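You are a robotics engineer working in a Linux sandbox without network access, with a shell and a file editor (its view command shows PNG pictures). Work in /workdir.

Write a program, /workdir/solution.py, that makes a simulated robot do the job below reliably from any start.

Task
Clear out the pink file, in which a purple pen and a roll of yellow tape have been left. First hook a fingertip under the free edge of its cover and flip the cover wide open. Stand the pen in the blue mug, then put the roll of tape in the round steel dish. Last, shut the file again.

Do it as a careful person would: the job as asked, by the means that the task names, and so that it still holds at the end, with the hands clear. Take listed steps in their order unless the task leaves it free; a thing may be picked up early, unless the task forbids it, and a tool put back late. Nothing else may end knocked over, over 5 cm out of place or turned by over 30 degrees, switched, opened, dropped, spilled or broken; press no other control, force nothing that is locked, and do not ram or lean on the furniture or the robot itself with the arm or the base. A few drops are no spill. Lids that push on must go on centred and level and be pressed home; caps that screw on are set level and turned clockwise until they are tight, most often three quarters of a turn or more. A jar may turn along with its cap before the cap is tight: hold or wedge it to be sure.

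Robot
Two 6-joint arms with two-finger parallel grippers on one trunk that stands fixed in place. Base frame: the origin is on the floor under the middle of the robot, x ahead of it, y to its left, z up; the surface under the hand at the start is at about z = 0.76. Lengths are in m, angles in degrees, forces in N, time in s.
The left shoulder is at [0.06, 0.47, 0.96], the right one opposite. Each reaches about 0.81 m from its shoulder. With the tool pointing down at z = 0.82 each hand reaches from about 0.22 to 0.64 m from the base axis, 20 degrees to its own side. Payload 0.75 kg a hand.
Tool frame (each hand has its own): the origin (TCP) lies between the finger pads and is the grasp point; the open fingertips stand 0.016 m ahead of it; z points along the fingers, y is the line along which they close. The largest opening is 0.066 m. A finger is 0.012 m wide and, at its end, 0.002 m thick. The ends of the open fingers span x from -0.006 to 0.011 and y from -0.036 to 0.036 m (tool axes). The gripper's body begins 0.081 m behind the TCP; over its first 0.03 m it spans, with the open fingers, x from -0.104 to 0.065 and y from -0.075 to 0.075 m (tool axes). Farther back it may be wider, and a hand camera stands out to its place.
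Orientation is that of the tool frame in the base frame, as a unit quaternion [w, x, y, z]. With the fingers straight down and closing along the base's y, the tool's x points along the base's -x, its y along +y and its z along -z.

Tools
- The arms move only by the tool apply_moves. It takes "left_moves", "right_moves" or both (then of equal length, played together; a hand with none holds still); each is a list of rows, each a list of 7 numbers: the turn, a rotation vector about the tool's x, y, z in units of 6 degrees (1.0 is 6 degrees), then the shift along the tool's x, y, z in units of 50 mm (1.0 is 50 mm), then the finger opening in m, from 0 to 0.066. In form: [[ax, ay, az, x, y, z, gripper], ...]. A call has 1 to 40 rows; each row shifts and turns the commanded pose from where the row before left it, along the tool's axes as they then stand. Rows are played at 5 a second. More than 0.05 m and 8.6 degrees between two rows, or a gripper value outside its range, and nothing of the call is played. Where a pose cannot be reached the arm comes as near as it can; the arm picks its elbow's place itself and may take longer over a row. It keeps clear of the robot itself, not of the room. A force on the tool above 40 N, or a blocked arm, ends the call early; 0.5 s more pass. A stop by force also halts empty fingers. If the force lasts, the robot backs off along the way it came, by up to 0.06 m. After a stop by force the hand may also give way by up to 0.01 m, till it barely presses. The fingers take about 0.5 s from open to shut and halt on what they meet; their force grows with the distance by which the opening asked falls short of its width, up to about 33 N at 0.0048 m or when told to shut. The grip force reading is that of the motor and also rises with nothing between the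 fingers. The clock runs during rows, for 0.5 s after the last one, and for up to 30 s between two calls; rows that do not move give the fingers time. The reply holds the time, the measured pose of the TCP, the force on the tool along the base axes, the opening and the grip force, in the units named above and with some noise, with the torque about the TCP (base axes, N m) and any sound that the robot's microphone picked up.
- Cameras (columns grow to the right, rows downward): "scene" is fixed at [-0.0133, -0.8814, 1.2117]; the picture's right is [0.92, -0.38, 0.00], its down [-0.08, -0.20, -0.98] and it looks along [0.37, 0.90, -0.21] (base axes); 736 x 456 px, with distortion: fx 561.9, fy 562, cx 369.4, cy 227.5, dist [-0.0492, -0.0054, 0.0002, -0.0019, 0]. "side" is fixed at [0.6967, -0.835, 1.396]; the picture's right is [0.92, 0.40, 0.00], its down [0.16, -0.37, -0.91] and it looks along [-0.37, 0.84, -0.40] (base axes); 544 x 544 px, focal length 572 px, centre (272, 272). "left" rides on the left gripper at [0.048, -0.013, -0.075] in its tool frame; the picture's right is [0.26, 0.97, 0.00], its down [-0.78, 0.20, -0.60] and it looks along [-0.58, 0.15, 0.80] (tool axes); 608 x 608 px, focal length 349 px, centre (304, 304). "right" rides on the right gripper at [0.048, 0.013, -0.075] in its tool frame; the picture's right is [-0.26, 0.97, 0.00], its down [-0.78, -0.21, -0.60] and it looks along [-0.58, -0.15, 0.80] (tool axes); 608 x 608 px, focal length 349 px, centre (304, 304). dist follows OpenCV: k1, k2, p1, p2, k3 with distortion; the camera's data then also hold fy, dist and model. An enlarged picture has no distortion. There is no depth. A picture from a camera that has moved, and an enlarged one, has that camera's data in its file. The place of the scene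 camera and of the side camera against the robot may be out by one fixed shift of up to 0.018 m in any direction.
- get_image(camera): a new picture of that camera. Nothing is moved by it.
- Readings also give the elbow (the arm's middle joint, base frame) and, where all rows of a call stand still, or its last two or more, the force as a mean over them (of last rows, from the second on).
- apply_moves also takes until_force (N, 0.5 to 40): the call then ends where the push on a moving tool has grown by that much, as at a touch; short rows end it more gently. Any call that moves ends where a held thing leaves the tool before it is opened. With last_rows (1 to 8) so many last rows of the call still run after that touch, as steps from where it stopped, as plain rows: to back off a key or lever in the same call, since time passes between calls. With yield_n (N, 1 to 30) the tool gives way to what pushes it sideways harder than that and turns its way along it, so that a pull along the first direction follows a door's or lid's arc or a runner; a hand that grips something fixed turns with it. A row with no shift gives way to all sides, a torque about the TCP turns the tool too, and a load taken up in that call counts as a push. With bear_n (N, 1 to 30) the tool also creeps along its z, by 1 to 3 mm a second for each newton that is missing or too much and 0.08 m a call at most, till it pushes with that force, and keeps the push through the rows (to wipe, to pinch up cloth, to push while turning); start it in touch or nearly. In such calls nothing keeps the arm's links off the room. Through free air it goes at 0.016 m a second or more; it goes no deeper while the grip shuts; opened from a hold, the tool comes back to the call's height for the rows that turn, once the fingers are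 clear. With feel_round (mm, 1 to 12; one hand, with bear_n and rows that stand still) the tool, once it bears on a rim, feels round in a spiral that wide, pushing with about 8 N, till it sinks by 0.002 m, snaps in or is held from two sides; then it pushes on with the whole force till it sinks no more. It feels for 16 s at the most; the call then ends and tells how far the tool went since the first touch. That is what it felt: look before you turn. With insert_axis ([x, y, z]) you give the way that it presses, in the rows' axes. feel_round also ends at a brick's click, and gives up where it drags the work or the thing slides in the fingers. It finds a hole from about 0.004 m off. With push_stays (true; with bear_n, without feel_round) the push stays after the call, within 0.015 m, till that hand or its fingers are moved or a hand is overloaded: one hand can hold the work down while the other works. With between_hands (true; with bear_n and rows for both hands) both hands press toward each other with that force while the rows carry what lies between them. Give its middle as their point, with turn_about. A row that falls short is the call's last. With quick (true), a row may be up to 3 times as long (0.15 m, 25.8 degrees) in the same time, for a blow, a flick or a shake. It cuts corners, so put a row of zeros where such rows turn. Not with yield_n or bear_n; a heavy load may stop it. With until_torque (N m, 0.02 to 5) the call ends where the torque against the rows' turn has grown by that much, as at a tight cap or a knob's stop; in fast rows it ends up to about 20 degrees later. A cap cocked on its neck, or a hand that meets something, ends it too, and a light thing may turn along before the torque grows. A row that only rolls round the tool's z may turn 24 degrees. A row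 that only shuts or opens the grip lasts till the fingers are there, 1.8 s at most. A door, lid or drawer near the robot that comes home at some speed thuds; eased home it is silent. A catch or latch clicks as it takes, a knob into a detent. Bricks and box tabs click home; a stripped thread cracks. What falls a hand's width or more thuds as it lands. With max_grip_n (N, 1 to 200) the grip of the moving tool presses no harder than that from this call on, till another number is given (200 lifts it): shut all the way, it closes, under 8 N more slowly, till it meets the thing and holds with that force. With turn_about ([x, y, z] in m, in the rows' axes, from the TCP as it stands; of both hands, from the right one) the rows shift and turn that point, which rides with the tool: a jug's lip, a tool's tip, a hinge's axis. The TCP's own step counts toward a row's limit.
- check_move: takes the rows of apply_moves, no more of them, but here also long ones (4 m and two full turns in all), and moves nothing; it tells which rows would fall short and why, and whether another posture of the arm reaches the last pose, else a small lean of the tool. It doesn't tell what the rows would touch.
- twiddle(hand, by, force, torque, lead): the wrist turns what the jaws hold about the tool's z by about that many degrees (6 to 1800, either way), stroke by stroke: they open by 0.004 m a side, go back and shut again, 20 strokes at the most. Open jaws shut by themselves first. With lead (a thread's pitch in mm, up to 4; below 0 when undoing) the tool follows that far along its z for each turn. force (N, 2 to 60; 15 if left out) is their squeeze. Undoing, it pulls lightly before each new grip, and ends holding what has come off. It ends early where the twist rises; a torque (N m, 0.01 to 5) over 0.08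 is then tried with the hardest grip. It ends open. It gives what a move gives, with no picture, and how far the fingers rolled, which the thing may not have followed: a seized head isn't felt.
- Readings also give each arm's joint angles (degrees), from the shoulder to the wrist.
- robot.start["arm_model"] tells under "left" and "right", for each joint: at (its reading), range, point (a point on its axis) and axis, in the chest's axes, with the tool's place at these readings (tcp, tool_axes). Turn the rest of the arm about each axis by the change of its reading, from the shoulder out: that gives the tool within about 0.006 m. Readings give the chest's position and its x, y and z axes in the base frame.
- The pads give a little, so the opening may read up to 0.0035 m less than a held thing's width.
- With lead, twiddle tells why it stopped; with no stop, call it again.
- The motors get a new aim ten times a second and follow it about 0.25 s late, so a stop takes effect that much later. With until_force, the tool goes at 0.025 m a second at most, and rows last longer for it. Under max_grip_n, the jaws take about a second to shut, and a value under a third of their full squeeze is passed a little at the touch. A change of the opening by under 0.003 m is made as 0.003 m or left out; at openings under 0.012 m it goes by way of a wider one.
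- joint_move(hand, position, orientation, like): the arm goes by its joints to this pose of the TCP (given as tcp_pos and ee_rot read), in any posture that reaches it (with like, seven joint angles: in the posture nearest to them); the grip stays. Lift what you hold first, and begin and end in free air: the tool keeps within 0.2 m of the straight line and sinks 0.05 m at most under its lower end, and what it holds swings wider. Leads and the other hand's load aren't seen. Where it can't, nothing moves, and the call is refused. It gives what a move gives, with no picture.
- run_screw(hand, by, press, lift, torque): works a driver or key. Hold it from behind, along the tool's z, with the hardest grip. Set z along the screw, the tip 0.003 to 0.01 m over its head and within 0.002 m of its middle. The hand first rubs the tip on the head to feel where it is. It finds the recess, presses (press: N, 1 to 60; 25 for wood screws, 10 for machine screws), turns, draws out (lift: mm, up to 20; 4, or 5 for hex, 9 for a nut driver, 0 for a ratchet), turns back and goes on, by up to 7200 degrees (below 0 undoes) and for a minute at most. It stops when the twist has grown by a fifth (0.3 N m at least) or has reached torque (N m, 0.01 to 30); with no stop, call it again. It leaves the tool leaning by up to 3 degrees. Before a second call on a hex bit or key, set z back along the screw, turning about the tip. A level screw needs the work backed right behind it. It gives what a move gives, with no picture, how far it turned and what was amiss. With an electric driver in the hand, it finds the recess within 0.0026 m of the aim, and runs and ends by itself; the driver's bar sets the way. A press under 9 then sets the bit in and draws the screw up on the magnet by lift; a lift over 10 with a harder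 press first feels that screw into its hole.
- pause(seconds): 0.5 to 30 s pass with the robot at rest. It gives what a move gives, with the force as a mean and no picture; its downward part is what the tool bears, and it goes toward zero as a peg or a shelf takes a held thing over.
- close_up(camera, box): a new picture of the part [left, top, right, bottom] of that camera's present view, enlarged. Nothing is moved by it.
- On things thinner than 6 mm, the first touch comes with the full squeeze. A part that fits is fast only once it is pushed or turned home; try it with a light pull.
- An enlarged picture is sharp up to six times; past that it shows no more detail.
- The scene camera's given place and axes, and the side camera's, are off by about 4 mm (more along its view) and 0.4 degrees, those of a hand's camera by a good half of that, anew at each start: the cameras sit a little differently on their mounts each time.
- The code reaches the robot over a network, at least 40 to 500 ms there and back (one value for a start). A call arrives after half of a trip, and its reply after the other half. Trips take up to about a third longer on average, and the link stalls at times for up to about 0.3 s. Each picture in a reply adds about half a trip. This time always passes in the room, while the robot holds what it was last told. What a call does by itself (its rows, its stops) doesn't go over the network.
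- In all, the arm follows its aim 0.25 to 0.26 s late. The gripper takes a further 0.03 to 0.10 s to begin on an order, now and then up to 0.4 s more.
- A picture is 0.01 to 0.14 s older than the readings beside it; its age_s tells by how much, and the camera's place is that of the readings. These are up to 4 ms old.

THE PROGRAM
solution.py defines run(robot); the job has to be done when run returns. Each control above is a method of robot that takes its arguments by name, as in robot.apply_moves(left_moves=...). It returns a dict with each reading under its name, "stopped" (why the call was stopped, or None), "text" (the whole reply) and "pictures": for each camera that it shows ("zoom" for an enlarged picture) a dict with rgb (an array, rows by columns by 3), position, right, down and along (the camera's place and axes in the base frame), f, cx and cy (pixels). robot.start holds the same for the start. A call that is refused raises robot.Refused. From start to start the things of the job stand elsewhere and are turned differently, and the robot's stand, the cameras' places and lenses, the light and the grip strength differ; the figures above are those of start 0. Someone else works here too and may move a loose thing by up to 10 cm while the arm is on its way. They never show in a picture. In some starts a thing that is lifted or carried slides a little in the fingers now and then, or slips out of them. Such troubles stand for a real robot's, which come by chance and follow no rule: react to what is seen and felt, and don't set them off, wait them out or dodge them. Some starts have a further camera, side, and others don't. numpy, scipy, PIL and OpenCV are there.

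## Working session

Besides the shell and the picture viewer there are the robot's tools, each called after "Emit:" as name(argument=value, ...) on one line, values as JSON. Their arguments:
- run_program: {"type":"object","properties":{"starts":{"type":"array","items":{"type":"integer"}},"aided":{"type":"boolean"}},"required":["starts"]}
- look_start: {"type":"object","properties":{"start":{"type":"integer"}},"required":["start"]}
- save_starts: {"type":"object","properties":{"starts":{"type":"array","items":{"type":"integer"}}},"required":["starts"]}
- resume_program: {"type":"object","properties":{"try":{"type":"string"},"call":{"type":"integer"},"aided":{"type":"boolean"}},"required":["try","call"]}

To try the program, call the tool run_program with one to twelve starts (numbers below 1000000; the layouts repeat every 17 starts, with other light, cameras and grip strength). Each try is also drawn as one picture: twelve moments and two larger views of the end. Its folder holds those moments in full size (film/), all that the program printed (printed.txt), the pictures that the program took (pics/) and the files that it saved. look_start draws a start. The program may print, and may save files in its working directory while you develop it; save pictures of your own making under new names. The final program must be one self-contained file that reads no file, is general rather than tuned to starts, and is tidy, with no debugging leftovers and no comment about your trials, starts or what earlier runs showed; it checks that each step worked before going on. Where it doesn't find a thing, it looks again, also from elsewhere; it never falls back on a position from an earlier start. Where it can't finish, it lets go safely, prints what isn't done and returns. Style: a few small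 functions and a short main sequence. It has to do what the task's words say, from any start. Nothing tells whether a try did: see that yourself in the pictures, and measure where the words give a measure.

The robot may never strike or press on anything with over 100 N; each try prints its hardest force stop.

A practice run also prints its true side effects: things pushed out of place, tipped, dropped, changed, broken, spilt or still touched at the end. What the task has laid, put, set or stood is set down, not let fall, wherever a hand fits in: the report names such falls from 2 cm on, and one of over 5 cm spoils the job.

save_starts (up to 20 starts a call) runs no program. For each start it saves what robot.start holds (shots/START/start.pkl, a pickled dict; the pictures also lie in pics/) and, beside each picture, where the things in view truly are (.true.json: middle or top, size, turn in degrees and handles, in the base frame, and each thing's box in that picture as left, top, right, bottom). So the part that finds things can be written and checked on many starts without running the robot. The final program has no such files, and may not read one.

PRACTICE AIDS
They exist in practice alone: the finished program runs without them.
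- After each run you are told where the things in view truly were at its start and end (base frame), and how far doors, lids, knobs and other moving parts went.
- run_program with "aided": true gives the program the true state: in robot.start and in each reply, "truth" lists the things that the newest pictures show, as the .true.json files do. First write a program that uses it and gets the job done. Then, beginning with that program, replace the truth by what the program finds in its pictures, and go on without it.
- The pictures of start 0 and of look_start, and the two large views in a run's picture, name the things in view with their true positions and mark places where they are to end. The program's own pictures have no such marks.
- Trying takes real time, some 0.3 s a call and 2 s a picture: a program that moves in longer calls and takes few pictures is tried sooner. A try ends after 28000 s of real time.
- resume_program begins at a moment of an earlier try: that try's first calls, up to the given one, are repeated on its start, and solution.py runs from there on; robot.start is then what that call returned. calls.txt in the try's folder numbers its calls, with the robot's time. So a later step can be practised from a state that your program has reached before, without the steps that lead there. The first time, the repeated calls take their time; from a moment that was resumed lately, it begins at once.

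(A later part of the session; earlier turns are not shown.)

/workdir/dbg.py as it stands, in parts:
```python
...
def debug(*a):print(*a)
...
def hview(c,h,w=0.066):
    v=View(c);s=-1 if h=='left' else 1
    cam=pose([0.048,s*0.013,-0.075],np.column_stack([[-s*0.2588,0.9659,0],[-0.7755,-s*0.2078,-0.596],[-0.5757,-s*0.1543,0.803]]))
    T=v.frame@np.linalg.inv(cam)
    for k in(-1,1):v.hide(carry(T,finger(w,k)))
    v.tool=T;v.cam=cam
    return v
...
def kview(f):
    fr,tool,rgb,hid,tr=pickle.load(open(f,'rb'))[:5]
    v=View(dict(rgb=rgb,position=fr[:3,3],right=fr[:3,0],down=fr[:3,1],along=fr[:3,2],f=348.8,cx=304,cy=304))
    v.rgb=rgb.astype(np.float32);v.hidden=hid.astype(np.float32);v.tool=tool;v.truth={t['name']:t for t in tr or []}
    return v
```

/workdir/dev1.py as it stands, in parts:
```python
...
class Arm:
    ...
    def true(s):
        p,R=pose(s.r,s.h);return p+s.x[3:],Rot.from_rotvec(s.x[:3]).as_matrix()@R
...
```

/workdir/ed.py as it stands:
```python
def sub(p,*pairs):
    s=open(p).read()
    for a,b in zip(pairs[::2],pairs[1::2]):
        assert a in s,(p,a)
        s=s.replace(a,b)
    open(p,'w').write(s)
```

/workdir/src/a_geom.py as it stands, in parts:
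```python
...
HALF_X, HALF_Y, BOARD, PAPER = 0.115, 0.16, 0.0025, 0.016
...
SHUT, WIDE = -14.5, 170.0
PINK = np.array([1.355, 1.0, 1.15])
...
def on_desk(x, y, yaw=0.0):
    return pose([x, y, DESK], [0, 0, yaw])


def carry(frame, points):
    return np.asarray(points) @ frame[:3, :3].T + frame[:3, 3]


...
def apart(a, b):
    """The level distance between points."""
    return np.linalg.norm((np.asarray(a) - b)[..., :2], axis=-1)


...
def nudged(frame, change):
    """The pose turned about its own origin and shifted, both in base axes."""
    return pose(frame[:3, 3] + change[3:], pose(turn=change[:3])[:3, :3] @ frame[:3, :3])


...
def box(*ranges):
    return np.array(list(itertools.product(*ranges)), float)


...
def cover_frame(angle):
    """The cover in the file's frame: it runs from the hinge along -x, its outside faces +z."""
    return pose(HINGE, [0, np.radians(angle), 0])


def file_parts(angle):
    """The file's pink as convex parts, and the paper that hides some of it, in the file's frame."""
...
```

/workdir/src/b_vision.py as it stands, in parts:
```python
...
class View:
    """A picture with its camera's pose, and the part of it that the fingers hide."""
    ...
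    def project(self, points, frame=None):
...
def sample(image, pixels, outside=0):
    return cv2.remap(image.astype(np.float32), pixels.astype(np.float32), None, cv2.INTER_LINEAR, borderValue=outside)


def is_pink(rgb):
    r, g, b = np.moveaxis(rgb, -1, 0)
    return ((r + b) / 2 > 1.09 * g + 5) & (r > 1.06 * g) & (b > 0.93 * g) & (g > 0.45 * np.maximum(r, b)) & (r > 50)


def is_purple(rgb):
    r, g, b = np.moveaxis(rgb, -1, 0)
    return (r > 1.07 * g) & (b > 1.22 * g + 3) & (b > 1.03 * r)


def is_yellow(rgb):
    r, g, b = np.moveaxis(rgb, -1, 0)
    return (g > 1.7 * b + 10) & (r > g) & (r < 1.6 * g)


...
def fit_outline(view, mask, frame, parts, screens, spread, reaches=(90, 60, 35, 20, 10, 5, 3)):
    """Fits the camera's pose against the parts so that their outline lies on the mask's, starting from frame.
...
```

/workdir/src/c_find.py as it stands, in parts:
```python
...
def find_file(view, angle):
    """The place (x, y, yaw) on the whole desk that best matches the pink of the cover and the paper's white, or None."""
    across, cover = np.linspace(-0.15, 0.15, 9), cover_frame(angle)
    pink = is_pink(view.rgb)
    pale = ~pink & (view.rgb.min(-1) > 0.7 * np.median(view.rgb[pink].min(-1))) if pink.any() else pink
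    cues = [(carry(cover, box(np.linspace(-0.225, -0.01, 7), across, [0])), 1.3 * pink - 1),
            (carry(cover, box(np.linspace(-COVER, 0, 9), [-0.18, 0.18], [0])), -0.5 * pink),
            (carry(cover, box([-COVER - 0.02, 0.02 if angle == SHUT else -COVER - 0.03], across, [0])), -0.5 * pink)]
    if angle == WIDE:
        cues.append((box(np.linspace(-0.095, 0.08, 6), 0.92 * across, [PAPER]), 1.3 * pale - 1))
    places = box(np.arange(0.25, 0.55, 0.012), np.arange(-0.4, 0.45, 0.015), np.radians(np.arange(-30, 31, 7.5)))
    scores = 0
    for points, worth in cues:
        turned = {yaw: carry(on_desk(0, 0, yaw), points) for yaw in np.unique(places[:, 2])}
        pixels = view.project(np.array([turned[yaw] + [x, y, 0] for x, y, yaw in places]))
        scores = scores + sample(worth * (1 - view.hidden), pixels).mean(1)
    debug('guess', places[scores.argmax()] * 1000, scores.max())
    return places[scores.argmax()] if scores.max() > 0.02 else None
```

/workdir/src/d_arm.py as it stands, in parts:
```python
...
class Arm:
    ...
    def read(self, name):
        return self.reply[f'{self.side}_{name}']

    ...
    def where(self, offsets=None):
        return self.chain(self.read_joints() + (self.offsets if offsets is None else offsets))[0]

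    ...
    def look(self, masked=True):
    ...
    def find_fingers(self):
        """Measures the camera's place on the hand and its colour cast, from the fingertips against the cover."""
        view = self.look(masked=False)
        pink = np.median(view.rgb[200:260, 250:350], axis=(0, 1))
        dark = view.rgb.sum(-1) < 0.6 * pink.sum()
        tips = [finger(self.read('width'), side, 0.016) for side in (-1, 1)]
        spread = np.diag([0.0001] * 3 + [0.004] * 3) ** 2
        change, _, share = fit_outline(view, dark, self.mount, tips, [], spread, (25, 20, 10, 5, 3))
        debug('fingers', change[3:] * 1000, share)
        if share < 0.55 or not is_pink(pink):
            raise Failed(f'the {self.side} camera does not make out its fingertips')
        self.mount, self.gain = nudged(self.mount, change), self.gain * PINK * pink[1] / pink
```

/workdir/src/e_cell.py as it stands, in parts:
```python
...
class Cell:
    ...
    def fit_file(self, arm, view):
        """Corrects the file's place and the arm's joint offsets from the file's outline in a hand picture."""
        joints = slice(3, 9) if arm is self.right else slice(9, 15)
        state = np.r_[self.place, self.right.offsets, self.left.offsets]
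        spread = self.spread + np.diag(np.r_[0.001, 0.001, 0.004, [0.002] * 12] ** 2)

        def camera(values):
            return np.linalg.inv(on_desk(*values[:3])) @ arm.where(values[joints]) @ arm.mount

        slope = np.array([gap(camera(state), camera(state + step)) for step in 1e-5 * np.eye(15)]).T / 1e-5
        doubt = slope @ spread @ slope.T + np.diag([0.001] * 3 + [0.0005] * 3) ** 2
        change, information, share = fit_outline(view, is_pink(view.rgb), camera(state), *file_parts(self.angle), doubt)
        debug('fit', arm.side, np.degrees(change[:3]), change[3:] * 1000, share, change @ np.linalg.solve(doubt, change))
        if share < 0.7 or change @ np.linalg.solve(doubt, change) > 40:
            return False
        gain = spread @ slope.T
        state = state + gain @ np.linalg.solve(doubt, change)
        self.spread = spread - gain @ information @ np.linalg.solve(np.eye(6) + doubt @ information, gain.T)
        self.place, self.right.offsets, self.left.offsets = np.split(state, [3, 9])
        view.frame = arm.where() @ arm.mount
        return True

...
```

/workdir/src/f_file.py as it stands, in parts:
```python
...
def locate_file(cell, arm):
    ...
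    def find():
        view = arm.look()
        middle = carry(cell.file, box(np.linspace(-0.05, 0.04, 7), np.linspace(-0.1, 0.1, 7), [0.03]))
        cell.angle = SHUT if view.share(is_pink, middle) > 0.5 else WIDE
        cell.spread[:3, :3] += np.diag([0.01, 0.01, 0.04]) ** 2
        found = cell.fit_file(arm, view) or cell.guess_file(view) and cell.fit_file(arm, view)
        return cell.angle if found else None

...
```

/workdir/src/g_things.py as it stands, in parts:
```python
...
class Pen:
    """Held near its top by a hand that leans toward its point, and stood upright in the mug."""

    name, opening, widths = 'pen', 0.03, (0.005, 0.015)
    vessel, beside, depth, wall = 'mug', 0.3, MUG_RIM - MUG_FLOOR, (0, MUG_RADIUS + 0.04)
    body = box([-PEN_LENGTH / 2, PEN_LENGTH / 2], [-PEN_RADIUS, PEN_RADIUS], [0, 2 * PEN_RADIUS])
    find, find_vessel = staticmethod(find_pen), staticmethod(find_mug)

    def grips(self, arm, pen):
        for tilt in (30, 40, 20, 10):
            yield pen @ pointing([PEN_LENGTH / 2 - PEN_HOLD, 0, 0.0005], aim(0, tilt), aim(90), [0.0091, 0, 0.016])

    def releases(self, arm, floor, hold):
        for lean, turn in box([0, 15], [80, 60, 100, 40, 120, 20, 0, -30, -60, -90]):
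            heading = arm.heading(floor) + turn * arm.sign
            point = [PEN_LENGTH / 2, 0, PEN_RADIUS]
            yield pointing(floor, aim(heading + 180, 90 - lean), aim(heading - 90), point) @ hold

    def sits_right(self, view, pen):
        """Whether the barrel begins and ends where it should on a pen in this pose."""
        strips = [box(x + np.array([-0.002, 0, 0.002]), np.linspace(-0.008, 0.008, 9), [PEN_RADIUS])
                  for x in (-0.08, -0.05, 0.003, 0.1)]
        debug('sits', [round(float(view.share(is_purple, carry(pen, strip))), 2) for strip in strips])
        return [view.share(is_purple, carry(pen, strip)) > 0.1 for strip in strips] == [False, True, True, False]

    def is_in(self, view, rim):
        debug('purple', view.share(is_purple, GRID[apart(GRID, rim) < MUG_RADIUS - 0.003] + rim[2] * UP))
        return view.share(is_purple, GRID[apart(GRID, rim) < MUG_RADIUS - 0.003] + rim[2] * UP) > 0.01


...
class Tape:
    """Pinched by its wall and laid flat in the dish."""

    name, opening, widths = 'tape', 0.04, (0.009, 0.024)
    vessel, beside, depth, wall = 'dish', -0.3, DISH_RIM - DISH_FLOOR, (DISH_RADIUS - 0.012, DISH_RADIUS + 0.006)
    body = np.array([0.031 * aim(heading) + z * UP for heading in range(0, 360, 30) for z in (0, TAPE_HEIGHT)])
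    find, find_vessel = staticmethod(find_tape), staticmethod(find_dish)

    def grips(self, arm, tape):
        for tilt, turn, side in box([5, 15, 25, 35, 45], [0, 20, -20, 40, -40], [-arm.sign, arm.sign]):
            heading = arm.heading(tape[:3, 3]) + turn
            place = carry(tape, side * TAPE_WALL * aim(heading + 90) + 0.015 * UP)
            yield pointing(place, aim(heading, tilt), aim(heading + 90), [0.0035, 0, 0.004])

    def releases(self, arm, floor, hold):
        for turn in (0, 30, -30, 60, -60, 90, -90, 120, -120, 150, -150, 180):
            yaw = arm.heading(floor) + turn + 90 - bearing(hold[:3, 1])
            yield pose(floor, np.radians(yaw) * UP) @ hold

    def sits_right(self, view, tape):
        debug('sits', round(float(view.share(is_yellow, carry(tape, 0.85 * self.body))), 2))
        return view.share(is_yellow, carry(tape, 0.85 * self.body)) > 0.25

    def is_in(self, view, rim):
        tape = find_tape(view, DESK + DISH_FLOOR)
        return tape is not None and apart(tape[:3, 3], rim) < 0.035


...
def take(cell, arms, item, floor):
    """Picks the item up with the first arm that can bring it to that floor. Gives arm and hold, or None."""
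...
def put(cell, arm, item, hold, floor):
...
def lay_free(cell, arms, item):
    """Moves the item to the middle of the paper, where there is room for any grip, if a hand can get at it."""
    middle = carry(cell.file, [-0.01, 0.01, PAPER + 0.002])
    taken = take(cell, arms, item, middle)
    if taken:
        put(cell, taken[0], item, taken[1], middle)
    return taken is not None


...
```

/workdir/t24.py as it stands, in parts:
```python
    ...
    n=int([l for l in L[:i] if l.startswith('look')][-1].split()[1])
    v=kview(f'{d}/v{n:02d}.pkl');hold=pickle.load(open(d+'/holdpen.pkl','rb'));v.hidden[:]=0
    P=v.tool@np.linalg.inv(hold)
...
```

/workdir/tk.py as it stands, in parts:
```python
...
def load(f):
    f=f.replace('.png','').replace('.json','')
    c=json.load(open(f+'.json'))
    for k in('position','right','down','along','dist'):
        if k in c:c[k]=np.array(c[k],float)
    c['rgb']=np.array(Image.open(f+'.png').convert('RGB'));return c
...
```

View /workdir/v/m.jpg

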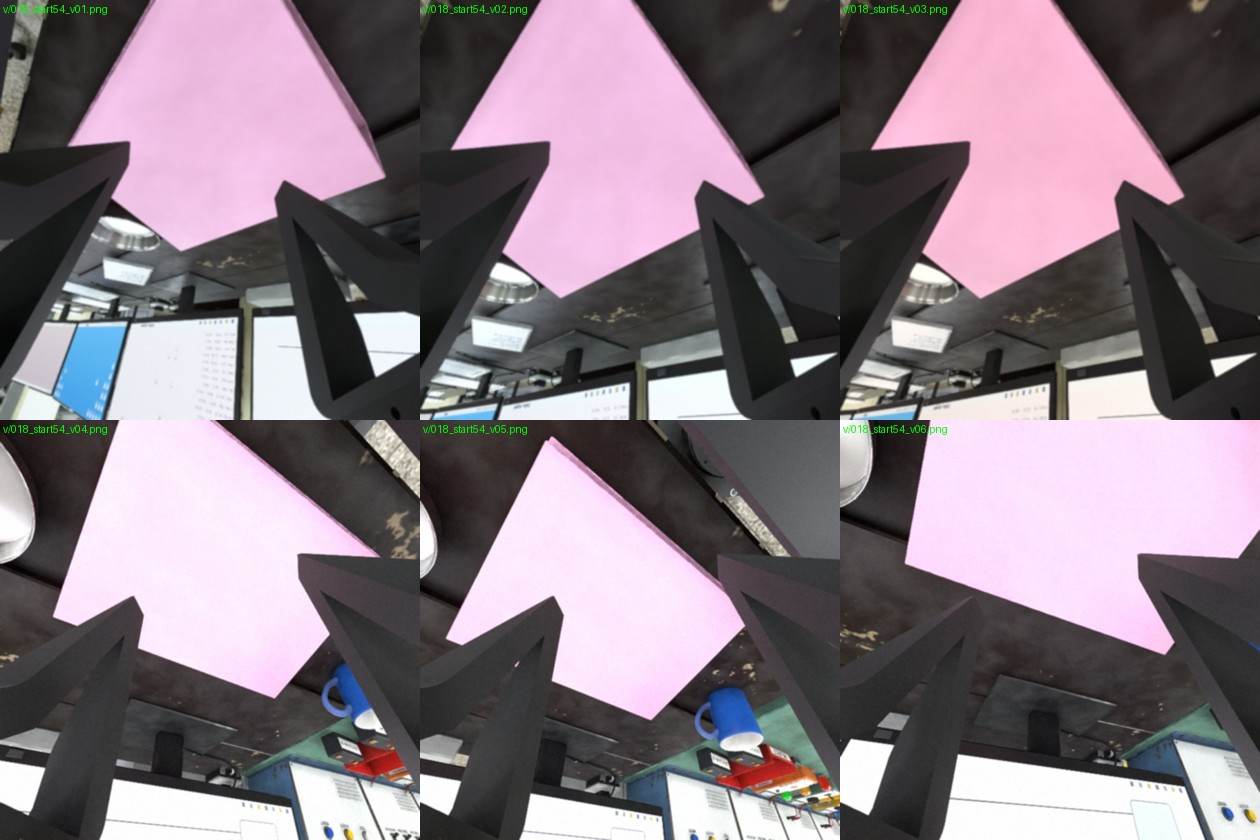

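```bash
cd /workdir && cat > t31.py <<'EOF'
from dbg import *
np.set_printoptions(precision=3)
rows=[]
for f in sorted(glob.glob('runs/01[3-8]_start*/log.txt')):
    L=open(f).read().split('\n');seen=set()
    for i,l in enumerate(L):
        if l.startswith('fingers'):
            w=L[i-1].split();n,side=int(w[1]),w[2]
            if side in seen:continue
            seen.add(side)
            v=kview(f.replace('log.txt',f'v{n:02d}.pkl'));p=np.median(v.rgb[200:260,250:350],axis=(0,1))
            rows.append((p[0]/p[1],p[2]/p[1],(p[0]+p[2])/2/p[1],p[1],f[5:17],side))
rows.sort(key=lambda r:r[2])
for r in rows[:12]+rows[-4:]:print(np.round(r[:4],3),r[4:])
A=np.array([r[:4] for r in rows]);print(len(A),A.mean(0),A.std(0),A.min(0),A.max(0))
EOF
python3 t31.py
```

```text
[  1.095   1.095   1.095 232.   ] ('018_start54/', 'right')
[  1.198   1.108   1.153 212.   ] ('016_start50/', 'right')
[  1.215   1.115   1.165 209.   ] ('016_start50/', 'left')
[  1.278   1.056   1.167 198.   ] ('015_start20/', 'right')
[  1.259   1.097   1.178 185.   ] ('016_start47/', 'right')
[  1.258   1.126   1.192 182.   ] ('016_start47/', 'left')
[  1.316   1.09    1.203 177.   ] ('016_start46/', 'right')
[  1.253   1.155   1.204 174.   ] ('015_start16/', 'right')
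[  1.27    1.14    1.205 200.   ] ('014_start5/l', 'right')
[  1.257   1.158   1.208 202.   ] ('014_start8/l', 'right')
[  1.165   1.252   1.209 139.   ] ('014_start0/l', 'left')
[  1.218   1.201   1.209 179.   ] ('015_start36/', 'left')
[  1.421   1.166   1.293 145.   ] ('014_start6/l', 'right')
[  1.383   1.215   1.299 149.   ] ('018_start63/', 'left')
[  1.402   1.213   1.307 127.   ] ('016_start42/', 'left')
[  1.339   1.292   1.315 168.   ] ('018_start66/', 'right')
100 [  1.345   1.14    1.242 170.7  ] [ 0.061  0.045  0.032 18.352] [  1.095   1.048   1.095 127.   ] [  1.453   1.292   1.315 232.   ]
```

Emit:
save_starts(starts=[54,200,201,202,203,204,205,206,207,208,209,210,211,212,213,214,215,216,217,218])

```text
shots/54: start.pkl, pics/000_scene.true.json, pics/000_right.true.json, pics/000_left.true.json, pics/000_side.true.json
shots/200: start.pkl, pics/000_scene.true.json, pics/000_right.true.json, pics/000_left.true.json, pics/000_side.true.json
shots/201: start.pkl, pics/000_scene.true.json, pics/000_right.true.json, pics/000_left.true.json, pics/000_side.true.json
shots/202: start.pkl, pics/000_scene.true.json, pics/000_right.true.json, pics/000_left.true.json, pics/000_side.true.json
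shots/203: start.pkl, pics/000_scene.true.json, pics/000_right.true.json, pics/000_left.true.json, pics/000_side.true.json
shots/204: start.pkl, pics/000_scene.true.json, pics/000_right.true.json, pics/000_left.true.json, pics/000_side.true.json
shots/205: start.pkl, pics/000_scene.true.json, pics/000_right.true.json, pics/000_left.true.json, pics/000_side.true.json
shots/206: start.pkl, pics/000_scene.true.json, pics/000_right.true.json, pics/000_left.true.json, pics/000_side.true.json
shots/207: start.pkl, pics/000_scene.true.json, pics/000_right.true.json, pics/000_left.true.json, pics/000_side.true.json
shots/208: start.pkl, pics/000_scene.true.json, pics/000_right.true.json, pics/000_left.true.json, pics/000_side.true.json
shots/209: start.pkl, pics/000_scene.true.json, pics/000_right.true.json, pics/000_left.true.json, pics/000_side.true.json
shots/210: start.pkl, pics/000_scene.true.json, pics/000_right.true.json, pics/000_left.true.json, pics/000_side.true.json
shots/211: start.pkl, pics/000_scene.true.json, pics/000_right.true.json, pics/000_left.true.json, pics/000_side.true.json
shots/212: start.pkl, pics/000_scene.true.json, pics/000_right.true.json, pics/000_left.true.json, pics/000_side.true.json
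shots/213: start.pkl, pics/000_scene.true.json, pics/000_right.true.json, pics/000_left.true.json, pics/000_side.true.json
shots/214: start.pkl, pics/000_scene.true.json, pics/000_right.true.json, pics/000_left.true.json, pics/000_side.true.json
shots/215: start.pkl, pics/000_scene.true.json, pics/000_right.true.json, pics/000_left.true.json, pics/000_side.true.json
shots/216: start.pkl, pics/000_scene.true.json, pics/000_right.true.json, pics/000_left.true.json, pics/000_side.true.json
shots/217: start.pkl, pics/000_scene.true.json, pics/000_right.true.json, pics/000_left.true.json, pics/000_side.true.json
shots/218: start.pkl, pics/000_scene.true.json, pics/000_right.true.json, pics/000_left.true.json, pics/000_side.true.json
```

```bash
cd /workdir && cat > t32.py <<'EOF'
from dbg import *
np.set_printoptions(precision=0)
for n in(4,5,6,7,12,17,18,22,23):
    v=kview(f'runs/018_start54/v{n:02d}.pkl');r=v.rgb
    m=(r[...,0]>245)&(r[...,2]>235);m[400:]=0
    m=cv2.erode(np.uint8(m),np.ones((9,9)))>0
    print(n,m.sum(),[np.percentile(r[m][:,k],[2,50,98]) for k in range(3)] if m.any() else None,'finger',np.median(r[560:600,0:40],axis=(0,1)),'mean',r.mean((0,1)))
EOF
python3 t32.py; ls runs/018_start54/pics | head; python3 -c "
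import json;print(json.load(open('/workdir/shots/0/pics/000_left.json')))"
```

```text
4 99498 [array([252., 254., 254.]), array([216., 236., 243.]), array([251., 254., 254.])] finger [43. 43. 42.] mean [141. 133. 140.]
5 73307 [array([252., 254., 254.]), array([215., 232., 238.]), array([251., 254., 254.])] finger [40. 40. 38.] mean [125. 117. 124.]
6 117389 [array([252., 254., 254.]), array([205., 225., 230.]), array([246., 254., 254.])] finger [44. 43. 43.] mean [152. 140. 151.]
7 135990 [array([252., 254., 254.]), array([208., 231., 237.]), array([249., 254., 254.])] finger [45. 44. 43.] mean [151. 140. 150.]
12 128531 [array([251., 254., 254.]), array([217., 239., 245.]), array([251., 254., 254.])] finger [45. 44. 44.] mean [148. 140. 147.]
17 128732 [array([252., 254., 254.]), array([208., 228., 234.]), array([250., 254., 254.])] finger [43. 42. 42.] mean [146. 134. 145.]
18 129694 [array([255., 255., 255.]), array([206., 225., 231.]), array([254., 255., 255.])] finger [51. 41. 42.] mean [155. 132. 147.]
22 105231 [array([255., 255., 255.]), array([213., 235., 241.]), array([255., 255., 255.])] finger [53. 42. 43.] mean [153. 134. 144.]
23 121543 [array([255., 255., 255.]), array([210., 229., 235.]), array([255., 255., 255.])] finger [55. 44. 45.] mean [161. 142. 154.]
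000_left.json
000_left.png
000_right.json
000_right.png
000_scene.json
000_scene.png
000_side.json
000_side.png
001_scene.json
001_scene.png
{'position': [0.2254, 0.2147, 1.2347], 'right': [-0.2547, 0.967, 0.0106], 'down': [0.7787, 0.1985, 0.5952], 'along': [0.5735, 0.1598, -0.8035], 'f': 348.8, 'cx': 304.0, 'cy': 304.0, 'age_s': 0.021}
```

Emit:
save_starts(starts=[219,220,221,222,223,224,225,226,227,228,229,230,231,232,233,234,235,236,237,238])

```text
shots/219: start.pkl, pics/000_scene.true.json, pics/000_right.true.json, pics/000_left.true.json, pics/000_side.true.json
shots/220: start.pkl, pics/000_scene.true.json, pics/000_right.true.json, pics/000_left.true.json, pics/000_side.true.json
shots/221: start.pkl, pics/000_scene.true.json, pics/000_right.true.json, pics/000_left.true.json, pics/000_side.true.json
shots/222: start.pkl, pics/000_scene.true.json, pics/000_right.true.json, pics/000_left.true.json, pics/000_side.true.json
shots/223: start.pkl, pics/000_scene.true.json, pics/000_right.true.json, pics/000_left.true.json, pics/000_side.true.json
shots/224: start.pkl, pics/000_scene.true.json, pics/000_right.true.json, pics/000_left.true.json, pics/000_side.true.json
shots/225: start.pkl, pics/000_scene.true.json, pics/000_right.true.json, pics/000_left.true.json, pics/000_side.true.json
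shots/226: start.pkl, pics/000_scene.true.json, pics/000_right.true.json, pics/000_left.true.json, pics/000_side.true.json
shots/227: start.pkl, pics/000_scene.true.json, pics/000_right.true.json, pics/000_left.true.json, pics/000_side.true.json
shots/228: start.pkl, pics/000_scene.true.json, pics/000_right.true.json, pics/000_left.true.json, pics/000_side.true.json
shots/229: start.pkl, pics/000_scene.true.json, pics/000_right.true.json, pics/000_left.true.json, pics/000_side.true.json
shots/230: start.pkl, pics/000_scene.true.json, pics/000_right.true.json, pics/000_left.true.json, pics/000_side.true.json
shots/231: start.pkl, pics/000_scene.true.json, pics/000_right.true.json, pics/000_left.true.json, pics/000_side.true.json
shots/232: start.pkl, pics/000_scene.true.json, pics/000_right.true.json, pics/000_left.true.json, pics/000_side.true.json
shots/233: start.pkl, pics/000_scene.true.json, pics/000_right.true.json, pics/000_left.true.json, pics/000_side.true.json
shots/234: start.pkl, pics/000_scene.true.json, pics/000_right.true.json, pics/000_left.true.json, pics/000_side.true.json
shots/235: start.pkl, pics/000_scene.true.json, pics/000_right.true.json, pics/000_left.true.json, pics/000_side.true.json
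shots/236: start.pkl, pics/000_scene.true.json, pics/000_right.true.json, pics/000_left.true.json, pics/000_side.true.json
shots/237: start.pkl, pics/000_scene.true.json, pics/000_right.true.json, pics/000_left.true.json, pics/000_side.true.json
shots/238: start.pkl, pics/000_scene.true.json, pics/000_right.true.json, pics/000_left.true.json, pics/000_side.true.json
```

Emit:
save_starts(starts=[239,240,241,242,243,244,245,246,247,248,249,250,251,252,253,254,255,256,257,258])

```text
shots/239: start.pkl, pics/000_scene.true.json, pics/000_right.true.json, pics/000_left.true.json, pics/000_side.true.json
shots/240: start.pkl, pics/000_scene.true.json, pics/000_right.true.json, pics/000_left.true.json, pics/000_side.true.json
shots/241: start.pkl, pics/000_scene.true.json, pics/000_right.true.json, pics/000_left.true.json, pics/000_side.true.json
shots/242: start.pkl, pics/000_scene.true.json, pics/000_right.true.json, pics/000_left.true.json, pics/000_side.true.json
shots/243: start.pkl, pics/000_scene.true.json, pics/000_right.true.json, pics/000_left.true.json, pics/000_side.true.json
shots/244: start.pkl, pics/000_scene.true.json, pics/000_right.true.json, pics/000_left.true.json, pics/000_side.true.json
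shots/245: start.pkl, pics/000_scene.true.json, pics/000_right.true.json, pics/000_left.true.json, pics/000_side.true.json
shots/246: start.pkl, pics/000_scene.true.json, pics/000_right.true.json, pics/000_left.true.json, pics/000_side.true.json
shots/247: start.pkl, pics/000_scene.true.json, pics/000_right.true.json, pics/000_left.true.json, pics/000_side.true.json
shots/248: start.pkl, pics/000_scene.true.json, pics/000_right.true.json, pics/000_left.true.json, pics/000_side.true.json
shots/249: start.pkl, pics/000_scene.true.json, pics/000_right.true.json, pics/000_left.true.json, pics/000_side.true.json
shots/250: start.pkl, pics/000_scene.true.json, pics/000_right.true.json, pics/000_left.true.json, pics/000_side.true.json
shots/251: start.pkl, pics/000_scene.true.json, pics/000_right.true.json, pics/000_left.true.json, pics/000_side.true.json
shots/252: start.pkl, pics/000_scene.true.json, pics/000_right.true.json, pics/000_left.true.json, pics/000_side.true.json
shots/253: start.pkl, pics/000_scene.true.json, pics/000_right.true.json, pics/000_left.true.json, pics/000_side.true.json
shots/254: start.pkl, pics/000_scene.true.json, pics/000_right.true.json, pics/000_left.true.json, pics/000_side.true.json
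shots/255: start.pkl, pics/000_scene.true.json, pics/000_right.true.json, pics/000_left.true.json, pics/000_side.true.json
shots/256: start.pkl, pics/000_scene.true.json, pics/000_right.true.json, pics/000_left.true.json, pics/000_side.true.json
shots/257: start.pkl, pics/000_scene.true.json, pics/000_right.true.json, pics/000_left.true.json, pics/000_side.true.json
shots/258: start.pkl, pics/000_scene.true.json, pics/000_right.true.json, pics/000_left.true.json, pics/000_side.true.json
```

Emit:
save_starts(starts=[259,260,261,262,263,264,265,266,267,268,269,270,271,272,273,274,275,276,277,278])

```text
shots/259: start.pkl, pics/000_scene.true.json, pics/000_right.true.json, pics/000_left.true.json, pics/000_side.true.json
shots/260: start.pkl, pics/000_scene.true.json, pics/000_right.true.json, pics/000_left.true.json, pics/000_side.true.json
shots/261: start.pkl, pics/000_scene.true.json, pics/000_right.true.json, pics/000_left.true.json, pics/000_side.true.json
shots/262: start.pkl, pics/000_scene.true.json, pics/000_right.true.json, pics/000_left.true.json, pics/000_side.true.json
shots/263: start.pkl, pics/000_scene.true.json, pics/000_right.true.json, pics/000_left.true.json, pics/000_side.true.json
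shots/264: start.pkl, pics/000_scene.true.json, pics/000_right.true.json, pics/000_left.true.json, pics/000_side.true.json
shots/265: start.pkl, pics/000_scene.true.json, pics/000_right.true.json, pics/000_left.true.json, pics/000_side.true.json
shots/266: start.pkl, pics/000_scene.true.json, pics/000_right.true.json, pics/000_left.true.json, pics/000_side.true.json
shots/267: start.pkl, pics/000_scene.true.json, pics/000_right.true.json, pics/000_left.true.json, pics/000_side.true.json
shots/268: start.pkl, pics/000_scene.true.json, pics/000_right.true.json, pics/000_left.true.json, pics/000_side.true.json
shots/269: start.pkl, pics/000_scene.true.json, pics/000_right.true.json, pics/000_left.true.json, pics/000_side.true.json
shots/270: start.pkl, pics/000_scene.true.json, pics/000_right.true.json, pics/000_left.true.json, pics/000_side.true.json
shots/271: start.pkl, pics/000_scene.true.json, pics/000_right.true.json, pics/000_left.true.json, pics/000_side.true.json
shots/272: start.pkl, pics/000_scene.true.json, pics/000_right.true.json, pics/000_left.true.json, pics/000_side.true.json
shots/273: start.pkl, pics/000_scene.true.json, pics/000_right.true.json, pics/000_left.true.json, pics/000_side.true.json
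shots/274: start.pkl, pics/000_scene.true.json, pics/000_right.true.json, pics/000_left.true.json, pics/000_side.true.json
shots/275: start.pkl, pics/000_scene.true.json, pics/000_right.true.json, pics/000_left.true.json, pics/000_side.true.json
shots/276: start.pkl, pics/000_scene.true.json, pics/000_right.true.json, pics/000_left.true.json, pics/000_side.true.json
shots/277: start.pkl, pics/000_scene.true.json, pics/000_right.true.json, pics/000_left.true.json, pics/000_side.true.json
shots/278: start.pkl, pics/000_scene.true.json, pics/000_right.true.json, pics/000_left.true.json, pics/000_side.true.json
```

```bash
cd /workdir && cat > t33.py <<'EOF'
from dbg import *
np.set_printoptions(precision=0)
R={}
for d in sorted(glob.glob('shots/*')):
    s=int(d.split('/')[1]);st=pickle.load(open(d+'/start.pkl','rb'));T={}
    for f in glob.glob(d+'/pics/*.true.json'):
        for t in json.load(open(f))['things']:T[t['name']]=t
    fc=T['file cover']['centre'];F=on_desk(fc[0],fc[1])
    pts=carry(F@cover_frame(SHUT),box(np.linspace(-.2,-.03,12),np.linspace(-.13,.13,12),[0]))
    for cam,p in st['pictures'].items():
        v=hview(p,cam) if cam in('left','right') else View(p)
        px=v.project(pts)[None];ok=(sample(v.hidden,px,1)==0)[0];c=sample(v.rgb,px)[0]
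        ok&=c[:,0]>90
        if ok.sum()>15:R[s,cam]=(np.median(c[ok],0),is_pink(c[ok]).mean(),np.percentile(c[ok][:,1],95))
for cams in(('left','right'),('scene',),('side',)):
    K=sorted([k for k in R if k[1] in cams],key=lambda k:-R[k][0][1]);g=np.array([R[k][0][1] for k in K])
    print(cams,len(K),np.percentile(g,[0,5,25,50,75,90,95,100]))
    for k in K[:9]+K[-3:]:print('  ',k,R[k][0],round(R[k][1],2),round(R[k][2]))
EOF
python3 t33.py
```

```text
('left', 'right') 99 [121. 134. 158. 169. 183. 194. 201. 255.]
   (220, 'left') [255. 255. 255.] 0.0 255
   (54, 'right') [254. 234. 254.] 0.18 239
   (278, 'left') [255. 219. 242.] 0.92 228
   (5, 'right') [254. 207. 235.] 1.0 213
   (238, 'left') [255. 205. 235.] 1.0 211
   (244, 'left') [255. 200. 228.] 1.0 206
   (261, 'left') [241. 198. 233.] 1.0 204
   (209, 'right') [255. 197. 229.] 1.0 200
   (218, 'left') [239. 195. 229.] 1.0 200
   (264, 'right') [159. 130. 157.] 1.0 136
   (210, 'left') [164. 122. 140.] 1.0 125
   (246, 'left') [165. 121. 143.] 1.0 127
('scene',) 97 [130. 157. 171. 182. 191. 206. 219. 229.]
   (264, 'scene') [255. 229. 252.] 0.3 235
   (213, 'scene') [255. 228. 255.] 0.62 233
   (12, 'scene') [255. 225. 255.] 0.76 232
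   (269, 'scene') [255. 222. 232.] 0.04 228
   (220, 'scene') [255. 221. 244.] 0.99 225
   (272, 'scene') [255. 218. 233.] 0.65 225
   (261, 'scene') [254. 214. 241.] 1.0 218
   (202, 'scene') [254. 212. 222.] 0.78 218
   (250, 'scene') [255. 211. 234.] 1.0 217
   (200, 'scene') [209. 155. 184.] 1.0 158
   (253, 'scene') [214. 153. 170.] 1.0 158
   (214, 'scene') [179. 130. 141.] 1.0 134
('side',) 97 [133. 158. 174. 184. 202. 218. 226. 254.]
   (232, 'side') [255. 254. 254.] 0.0 255
   (272, 'side') [255. 241. 255.] 0.01 247
   (249, 'side') [254. 238. 245.] 0.0 248
   (220, 'side') [255. 227. 255.] 0.68 232
   (216, 'side') [254. 227. 253.] 0.62 233
   (210, 'side') [255. 226. 254.] 0.74 233
   (244, 'side') [254. 222. 247.] 0.65 231
   (218, 'side') [254. 222. 246.] 0.71 231
   (221, 'side') [255. 219. 243.] 0.98 226
   (248, 'side') [208. 156. 172.] 1.0 165
   (217, 'side') [205. 153. 172.] 1.0 158
   (6, 'side') [176. 133. 159.] 1.0 139
```

```bash
cd /workdir && python3 - <<'EOF'
from PIL import Image
import pickle
L=[(220,'left'),(220,'right'),(278,'left'),(54,'right'),(232,'side'),(210,'left')]
im=Image.new('RGB',(1260,840))
for i,(s,c) in enumerate(L):
    im.paste(Image.fromarray(pickle.load(open(f'shots/{s}/start.pkl','rb'))['pictures'][c]['rgb']).resize((420,420)),(i%3*420,i//3*420))
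im.save('v/m.jpg',quality=88)
EOF
```

```text
(no output)
```

View /workdir/v/m.jpg

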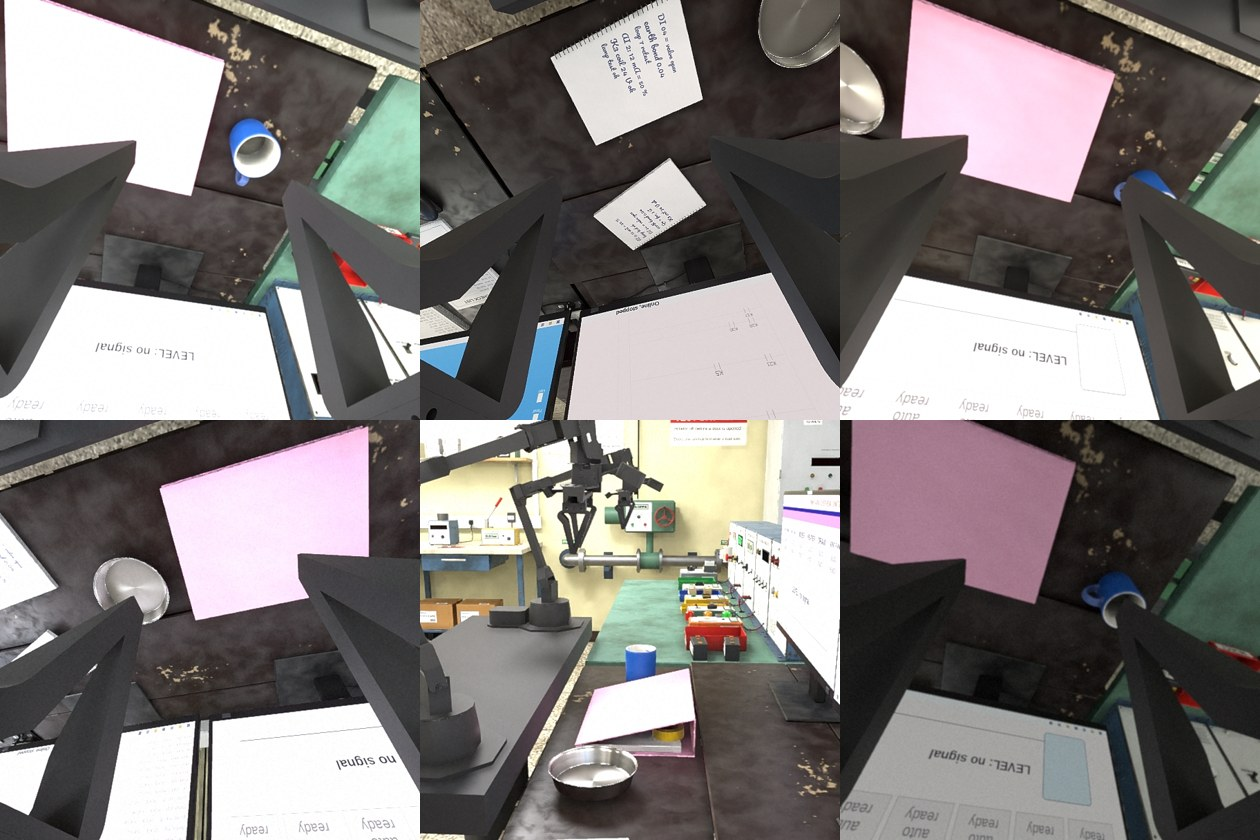

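```bash
cd /workdir && python3 - <<'EOF'
from ed import sub
sub('src/b_vision.py','''def is_purple(rgb):''','''def may_be_pink(rgb):
    """Pink, or so overexposed that the colour is lost."""
    return is_pink(rgb) | (rgb.min(-1) > 210)


def is_purple(rgb):''','(g > 1.7 * b + 10) & (r > g) & (r < 1.6 * g)','(g > 1.7 * b + 10) & (r > 0.88 * g) & (r < 1.6 * g)')
sub('src/c_find.py','''    pink = is_pink(view.rgb)
    pale = ~pink & (view.rgb.min(-1) > 0.7 * np.median(view.rgb[pink].min(-1))) if pink.any() else pink
''','''    pink, level = may_be_pink(view.rgb), view.rgb.min(-1)
    pale = ~is_pink(view.rgb) & (level > 0.7 * np.median(level[pink])) if pink.any() else pink
''')
sub('src/d_arm.py','''        if share < 0.55 or not is_pink(pink):''','''        if share < 0.5 or not may_be_pink(pink):''',
'''        view = self.look(masked=False)
        pink =''','''        self.gain = np.ones(3)
        view = self.look(masked=False)
        pink =''',
'''        self.mount, self.gain = nudged(self.mount, change), self.gain * PINK * pink[1] / pink
''','''        self.mount = nudged(self.mount, change)
        self.gain = np.minimum(PINK * pink[1] / pink, np.where(pink > 245, 1, np.inf))
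''')
sub('src/e_cell.py','''        change, information, share = fit_outline(view, is_pink(view.rgb), camera(state), *file_parts(self.angle), doubt)
''','''        fits = [fit_outline(view, colour(view.rgb), camera(state), *file_parts(self.angle), doubt)
                for colour in (is_pink, may_be_pink)]
        change, information, share = max(fits, key=lambda fit: fit[2])
        debug('both', fits[0][2], fits[1][2], (fits[0][0] - fits[1][0])[3:] * 1000)
''')
sub('src/f_file.py','''        middle = carry(cell.file, box(np.linspace(-0.05, 0.04, 7), np.linspace(-0.1, 0.1, 7), [0.03]))
        cell.angle = SHUT if view.share(is_pink, middle) > 0.5 else WIDE
''','''        patch = box(np.linspace(-0.045, 0.045, 7), np.linspace(-0.1, 0.1, 7), [0])
        middle, beyond = carry(cell.file, patch + [0, 0, 0.03]), carry(cell.file, patch + [0.19, 0, 0.09])
        debug('angle', view.share(is_pink, middle), view.share(may_be_pink, beyond), (sample(view.hidden, view.project(beyond)[None], 1) == 0).mean())
        cell.angle = WIDE if view.share(is_pink, middle) < 0.5 < view.share(may_be_pink, beyond) else SHUT
''')
sub('src/g_things.py',"    name, opening, widths = 'pen', 0.03, (0.005, 0.015)","    name, opening, widths, spare = 'pen', 0.03, (0.005, 0.015), (-0.01, 0.01)",
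"    name, opening, widths = 'tape', 0.04, (0.009, 0.024)","    name, opening, widths, spare = 'tape', 0.04, (0.009, 0.024), (-0.02, -0.09)",
'''    """Moves the item to the middle of the paper, where there is room for any grip, if a hand can get at it."""
    middle = carry(cell.file, [-0.01, 0.01, PAPER + 0.002])
    taken = take(cell, arms, item, middle)
    if taken:
        put(cell, taken[0], item, taken[1], middle)
''','''    """Moves the item to a spare place on the paper, where it is easy to take, if a hand can get at it."""
    floor = carry(cell.file, [*item.spare, PAPER + 0.002])
    taken = take(cell, arms, item, floor)
    if taken:
        put(cell, taken[0], item, taken[1], floor)
''')
EOF
cat > t34.py <<'EOF'
from dbg import *
import dbg
S=[];vars(dbg)['debug']=lambda *a:S.append(a[-1])
for d in sorted(glob.glob('shots/*')):
    s=int(d.split('/')[1]);st=pickle.load(open(d+'/start.pkl','rb'));T={}
    for f in glob.glob(d+'/pics/*.true.json'):
        for t in json.load(open(f))['things']:T[t['name']]=t
    fc=T['file cover']['centre']
    p=find_file(View(st['pictures']['scene']),SHUT)
    if p is None or apart(p,fc)>0.04 or S[-1]<0.1:print(s,p,fc,S[-1])
print(np.percentile(S,[0,10,50]))
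EOF
python3 t34.py; python3 build.py -
```

```text
202 None [0.371, 0.15, 0.807] 0.011262916
203 [0.37 0.14 0.  ] [0.371, 0.1, 0.807] 0.22947037
204 [0.37 0.2  0.  ] [0.371, 0.15, 0.807] 0.23519412
228 [0.37   0.215  0.1309] [0.371, 0.2, 0.807] 0.05085875
232 None [0.371, -0.15, 0.807] -0.12227491
235 [0.37   0.17   0.1309] [0.371, 0.15, 0.807] 0.027306557
245 [0.37 0.14 0.  ] [0.371, 0.2, 0.807] 0.07197878
255 [0.37 0.11 0.  ] [0.371, 0.15, 0.807] 0.2634602
261 None [0.371, 0.15, 0.807] -0.0068453327
269 [0.37  0.155 0.   ] [0.371, 0.15, 0.807] 0.09711757
271 [0.358 0.125 0.   ] [0.371, 0.1, 0.807] 0.09191781
272 [0.37 0.17 0.  ] [0.371, 0.15, 0.807] 0.047114417
[-0.1223  0.1131  0.2352]
```

Emit:
run_program(starts=[54,220,278,210,264,246], aided=true)

```text
start 54: the program ran to its end; ended at 208 s after 130 calls; force stops 0; side effects: none; picture: runs/023_start54/film.png
truly, at the start (base frame, m): file cover middle [0.371, -0.15, 0.807], turned to -14.5 degrees (shut -15.0, open 170.0); mug blue top [0.422, 0.175, 0.767], turned -48.0 degrees; insulating tape middle [0.435, -0.245, 0.785], turned -90.0 degrees; parts dish top [0.416, -0.427, 0.774], turned 24.0 degrees; lever arch file middle [0.37, -0.15, 0.797], turned -180.0 degrees; standby battery middle [0.53, 0.39, 0.788], turned -87.0 degrees
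truly, at the end (base frame, m): file cover middle [0.376, -0.144, 0.807], turned to -14.5 degrees (shut -15.0, open 170.0); pen middle [0.401, 0.163, 0.835], turned 34.0 degrees; mug blue top [0.422, 0.175, 0.767], turned -47.0 degrees; insulating tape middle [0.419, -0.423, 0.783], turned -116.0 degrees; parts dish top [0.416, -0.427, 0.774], turned 24.0 degrees; steel parts dish middle [0.416, -0.427, 0.781], turned 24.0 degrees; spiral notebook middle [0.31, -0.71, 0.765], turned 6.0 degrees; standby battery middle [0.53, 0.39, 0.788], turned -87.0 degrees
truly, parts that move: file cover turns from -15 (shut) to 170 (open) degrees: -14.5 at the start, -14.5 to 170 on the way, -14.5 at the end; left monitor power button slides from 0 (shut) to 2 (open) mm: -0 at the start, -0 to -0 on the way, -0 at the end; annunciator reset button slides from 0 (shut) to 4 (open) mm: -0 at the start, -0 to -0 on the way, -0 at the end
All done.

start 220: the program ran to its end; ended at 208 s after 122 calls; force stops 0; side effects: none; picture: runs/023_start220/film.png
truly, at the start (base frame, m): file cover middle [0.371, 0.1, 0.807], turned to -14.5 degrees (shut -15.0, open 170.0); mug blue top [0.368, 0.348, 0.767], turned 0.0 degrees; insulating tape middle [0.435, 0.005, 0.785], turned -90.0 degrees; parts dish top [0.294, -0.188, 0.774], turned -163.0 degrees; mug middle [0.386, 0.348, 0.807], turned 0.0 degrees; spiral notebook middle [0.31, -0.46, 0.765], turned 6.0 degrees; lever arch file middle [0.37, 0.1, 0.797], turned -180.0 degrees
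truly, at the end (base frame, m): file cover middle [0.371, 0.102, 0.807], turned to -14.5 degrees (shut -15.0, open 170.0); pen middle [0.362, 0.369, 0.833], turned -78.0 degrees; mug blue top [0.368, 0.348, 0.767], turned 0.0 degrees; insulating tape middle [0.299, -0.185, 0.783], turned -86.0 degrees; parts dish top [0.294, -0.188, 0.774], turned -163.0 degrees; spiral notebook middle [0.31, -0.46, 0.765], turned 6.0 degrees; mug middle [0.386, 0.348, 0.807], turned 0.0 degrees
truly, parts that move: file cover turns from -15 (shut) to 170 (open) degrees: -14.5 at the start, -14.5 to 170 on the way, -14.5 at the end; left monitor power button slides from 0 (shut) to 2 (open) mm: -0 at the start, -0 to -0 on the way, -0 at the end
All done.

start 278: the program ran to its end; ended at 270 s after 170 calls; force stops 0; side effects: none; picture: runs/023_start278/film.png
truly, at the start (base frame, m): file cover middle [0.371, 0.15, 0.807], turned to -14.5 degrees (shut -15.0, open 170.0); mug blue top [0.438, 0.469, 0.767], turned -83.0 degrees; insulating tape middle [0.435, 0.055, 0.785], turned -90.0 degrees; parts dish top [0.412, -0.125, 0.774], turned 0.0 degrees; spiral notebook middle [0.31, -0.41, 0.765], turned 6.0 degrees; lever arch file middle [0.37, 0.15, 0.797], turned -180.0 degrees
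truly, at the end (base frame, m): file cover middle [0.377, 0.15, 0.807], turned to -14.5 degrees (shut -15.0, open 170.0); pen middle [0.425, 0.488, 0.834], turned -65.0 degrees; mug blue top [0.438, 0.469, 0.767], turned -83.0 degrees; insulating tape middle [0.414, -0.121, 0.783], turned -100.0 degrees; parts dish top [0.412, -0.125, 0.774], turned 0.0 degrees; mug middle [0.44, 0.451, 0.807], turned -83.0 degrees; spiral notebook middle [0.31, -0.41, 0.765], turned 6.0 degrees
truly, parts that move: file cover turns from -15 (shut) to 170 (open) degrees: -14.5 at the start, -14.5 to 170 on the way, -14.5 at the end; left monitor power button slides from 0 (shut) to 2 (open) mm: -0 at the start, -0 to -0 on the way, -0 at the end; annunciator reset button slides from 0 (shut) to 4 (open) mm: -0 at the start, -0 to -0 on the way, -0 at the end
Trouble: the left arm was stopped: stopped in row 6 (left hand): the held thing left the tool; the commanded pose is now the measured one.
Trouble: the tape has shifted.
All done.

start 210: the program ran to its end; ended at 248 s after 145 calls; force stops 0; side effects: none; picture: runs/023_start210/film.png
truly, at the start (base frame, m): file cover middle [0.371, 0.15, 0.807], turned to -14.5 degrees (shut -15.0, open 170.0); insulating tape middle [0.435, 0.055, 0.785], turned -90.0 degrees; parts dish top [0.412, -0.125, 0.774], turned 0.0 degrees; spiral notebook middle [0.31, -0.41, 0.765], turned 6.0 degrees; lever arch file middle [0.37, 0.15, 0.797], turned -180.0 degrees; mug middle [0.44, 0.451, 0.807], turned -83.0 degrees
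truly, at the end (base frame, m): file cover middle [0.372, 0.154, 0.807], turned to -14.5 degrees (shut -15.0, open 170.0); pen middle [0.453, 0.485, 0.834], turned -135.0 degrees; insulating tape middle [0.414, -0.126, 0.783], turned -110.0 degrees; parts dish top [0.412, -0.125, 0.774], turned 0.0 degrees; mug middle [0.44, 0.451, 0.807], turned -83.0 degrees; spiral notebook middle [0.31, -0.41, 0.765], turned 6.0 degrees
truly, parts that move: file cover turns from -15 (shut) to 170 (open) degrees: -14.5 at the start, -14.5 to 170 on the way, -14.5 at the end; left monitor power button slides from 0 (shut) to 2 (open) mm: -0 at the start, -0 to -0 on the way, -0 at the end; annunciator reset button slides from 0 (shut) to 4 (open) mm: -0 at the start, -0 to -0 on the way, -0 at the end
Trouble: the tape is not where it was.
All done.

start 264: the program ran to its end; ended at 147 s after 96 calls; force stops 0; side effects: none; picture: runs/023_start264/film.png
truly, at the start (base frame, m): file cover middle [0.371, 0.1, 0.807], turned to -14.5 degrees (shut -15.0, open 170.0); insulating tape middle [0.435, 0.005, 0.785], turned -90.0 degrees; parts dish top [0.336, -0.188, 0.774], turned -33.0 degrees; steel parts dish middle [0.336, -0.188, 0.781], turned -33.0 degrees; lever arch file middle [0.37, 0.1, 0.797], turned 180.0 degrees; mug middle [0.462, 0.357, 0.807], turned -89.0 degrees
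truly, at the end (base frame, m): file cover middle [0.371, 0.1, 0.807], turned to -14.5 degrees (shut -15.0, open 170.0); insulating tape middle [0.435, 0.005, 0.785], turned -90.0 degrees; parts dish top [0.336, -0.188, 0.774], turned -33.0 degrees; spiral notebook middle [0.31, -0.46, 0.765], turned 6.0 degrees; mug middle [0.462, 0.357, 0.807], turned -89.0 degrees
truly, parts that move: file cover turns from -15 (shut) to 170 (open) degrees: -14.5 at the start, -14.5 to -14.5 on the way, -14.5 at the end; left monitor power button slides from 0 (shut) to 2 (open) mm: -0 at the start, -0 to -0 on the way, -0 at the end
Trouble: the right camera does not make out its fingertips.
Trouble: the right camera does not make out its fingertips.
Trouble: the right camera does not make out its fingertips.
Trouble: the right camera does not make out its fingertips.
Trouble: the right camera does not make out its fingertips.
Not done: find the file, open the file, stand the pen in the mug, put the tape in the dish, shut the file.

start 246: the program ran to its end; ended at 339 s after 216 calls; force stops 0; side effects: none; picture: runs/023_start246/film.png
truly, at the start (base frame, m): file cover middle [0.371, 0.15, 0.807], turned to -14.5 degrees (shut -15.0, open 170.0); mug blue top [0.38, 0.495, 0.767], turned -31.0 degrees; insulating tape middle [0.435, 0.055, 0.785], turned -90.0 degrees; parts dish top [0.338, -0.183, 0.774], turned 78.0 degrees; spiral notebook middle [0.31, -0.41, 0.765], turned 6.0 degrees; lever arch file middle [0.37, 0.15, 0.797], turned -180.0 degrees; mug middle [0.395, 0.486, 0.807], turned -31.0 degrees
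truly, at the end (base frame, m): file cover middle [0.374, 0.152, 0.807], turned to -14.5 degrees (shut -15.0, open 170.0); pen middle [0.38, 0.487, 0.826], turned 67.0 degrees; mug blue top [0.38, 0.495, 0.767], turned -31.0 degrees; insulating tape middle [0.339, -0.182, 0.783], turned -53.0 degrees; parts dish top [0.338, -0.183, 0.774], turned 78.0 degrees; mug middle [0.395, 0.486, 0.807], turned -31.0 degrees; spiral notebook middle [0.31, -0.41, 0.765], turned 6.0 degrees
truly, parts that move: file cover turns from -15 (shut) to 170 (open) degrees: -14.5 at the start, -14.5 to 170 on the way, -14.5 at the end; left monitor power button slides from 0 (shut) to 2 (open) mm: -0 at the start, -0 to -0 on the way, -0 at the end
Trouble: the left arm was stopped: stopped in row 7 (left hand): the held thing left the tool; the commanded pose is now the measured one.
Trouble: the right hand finds no way to set the tape down.
Trouble: the right hand finds no way to set the tape down.
All done.
```

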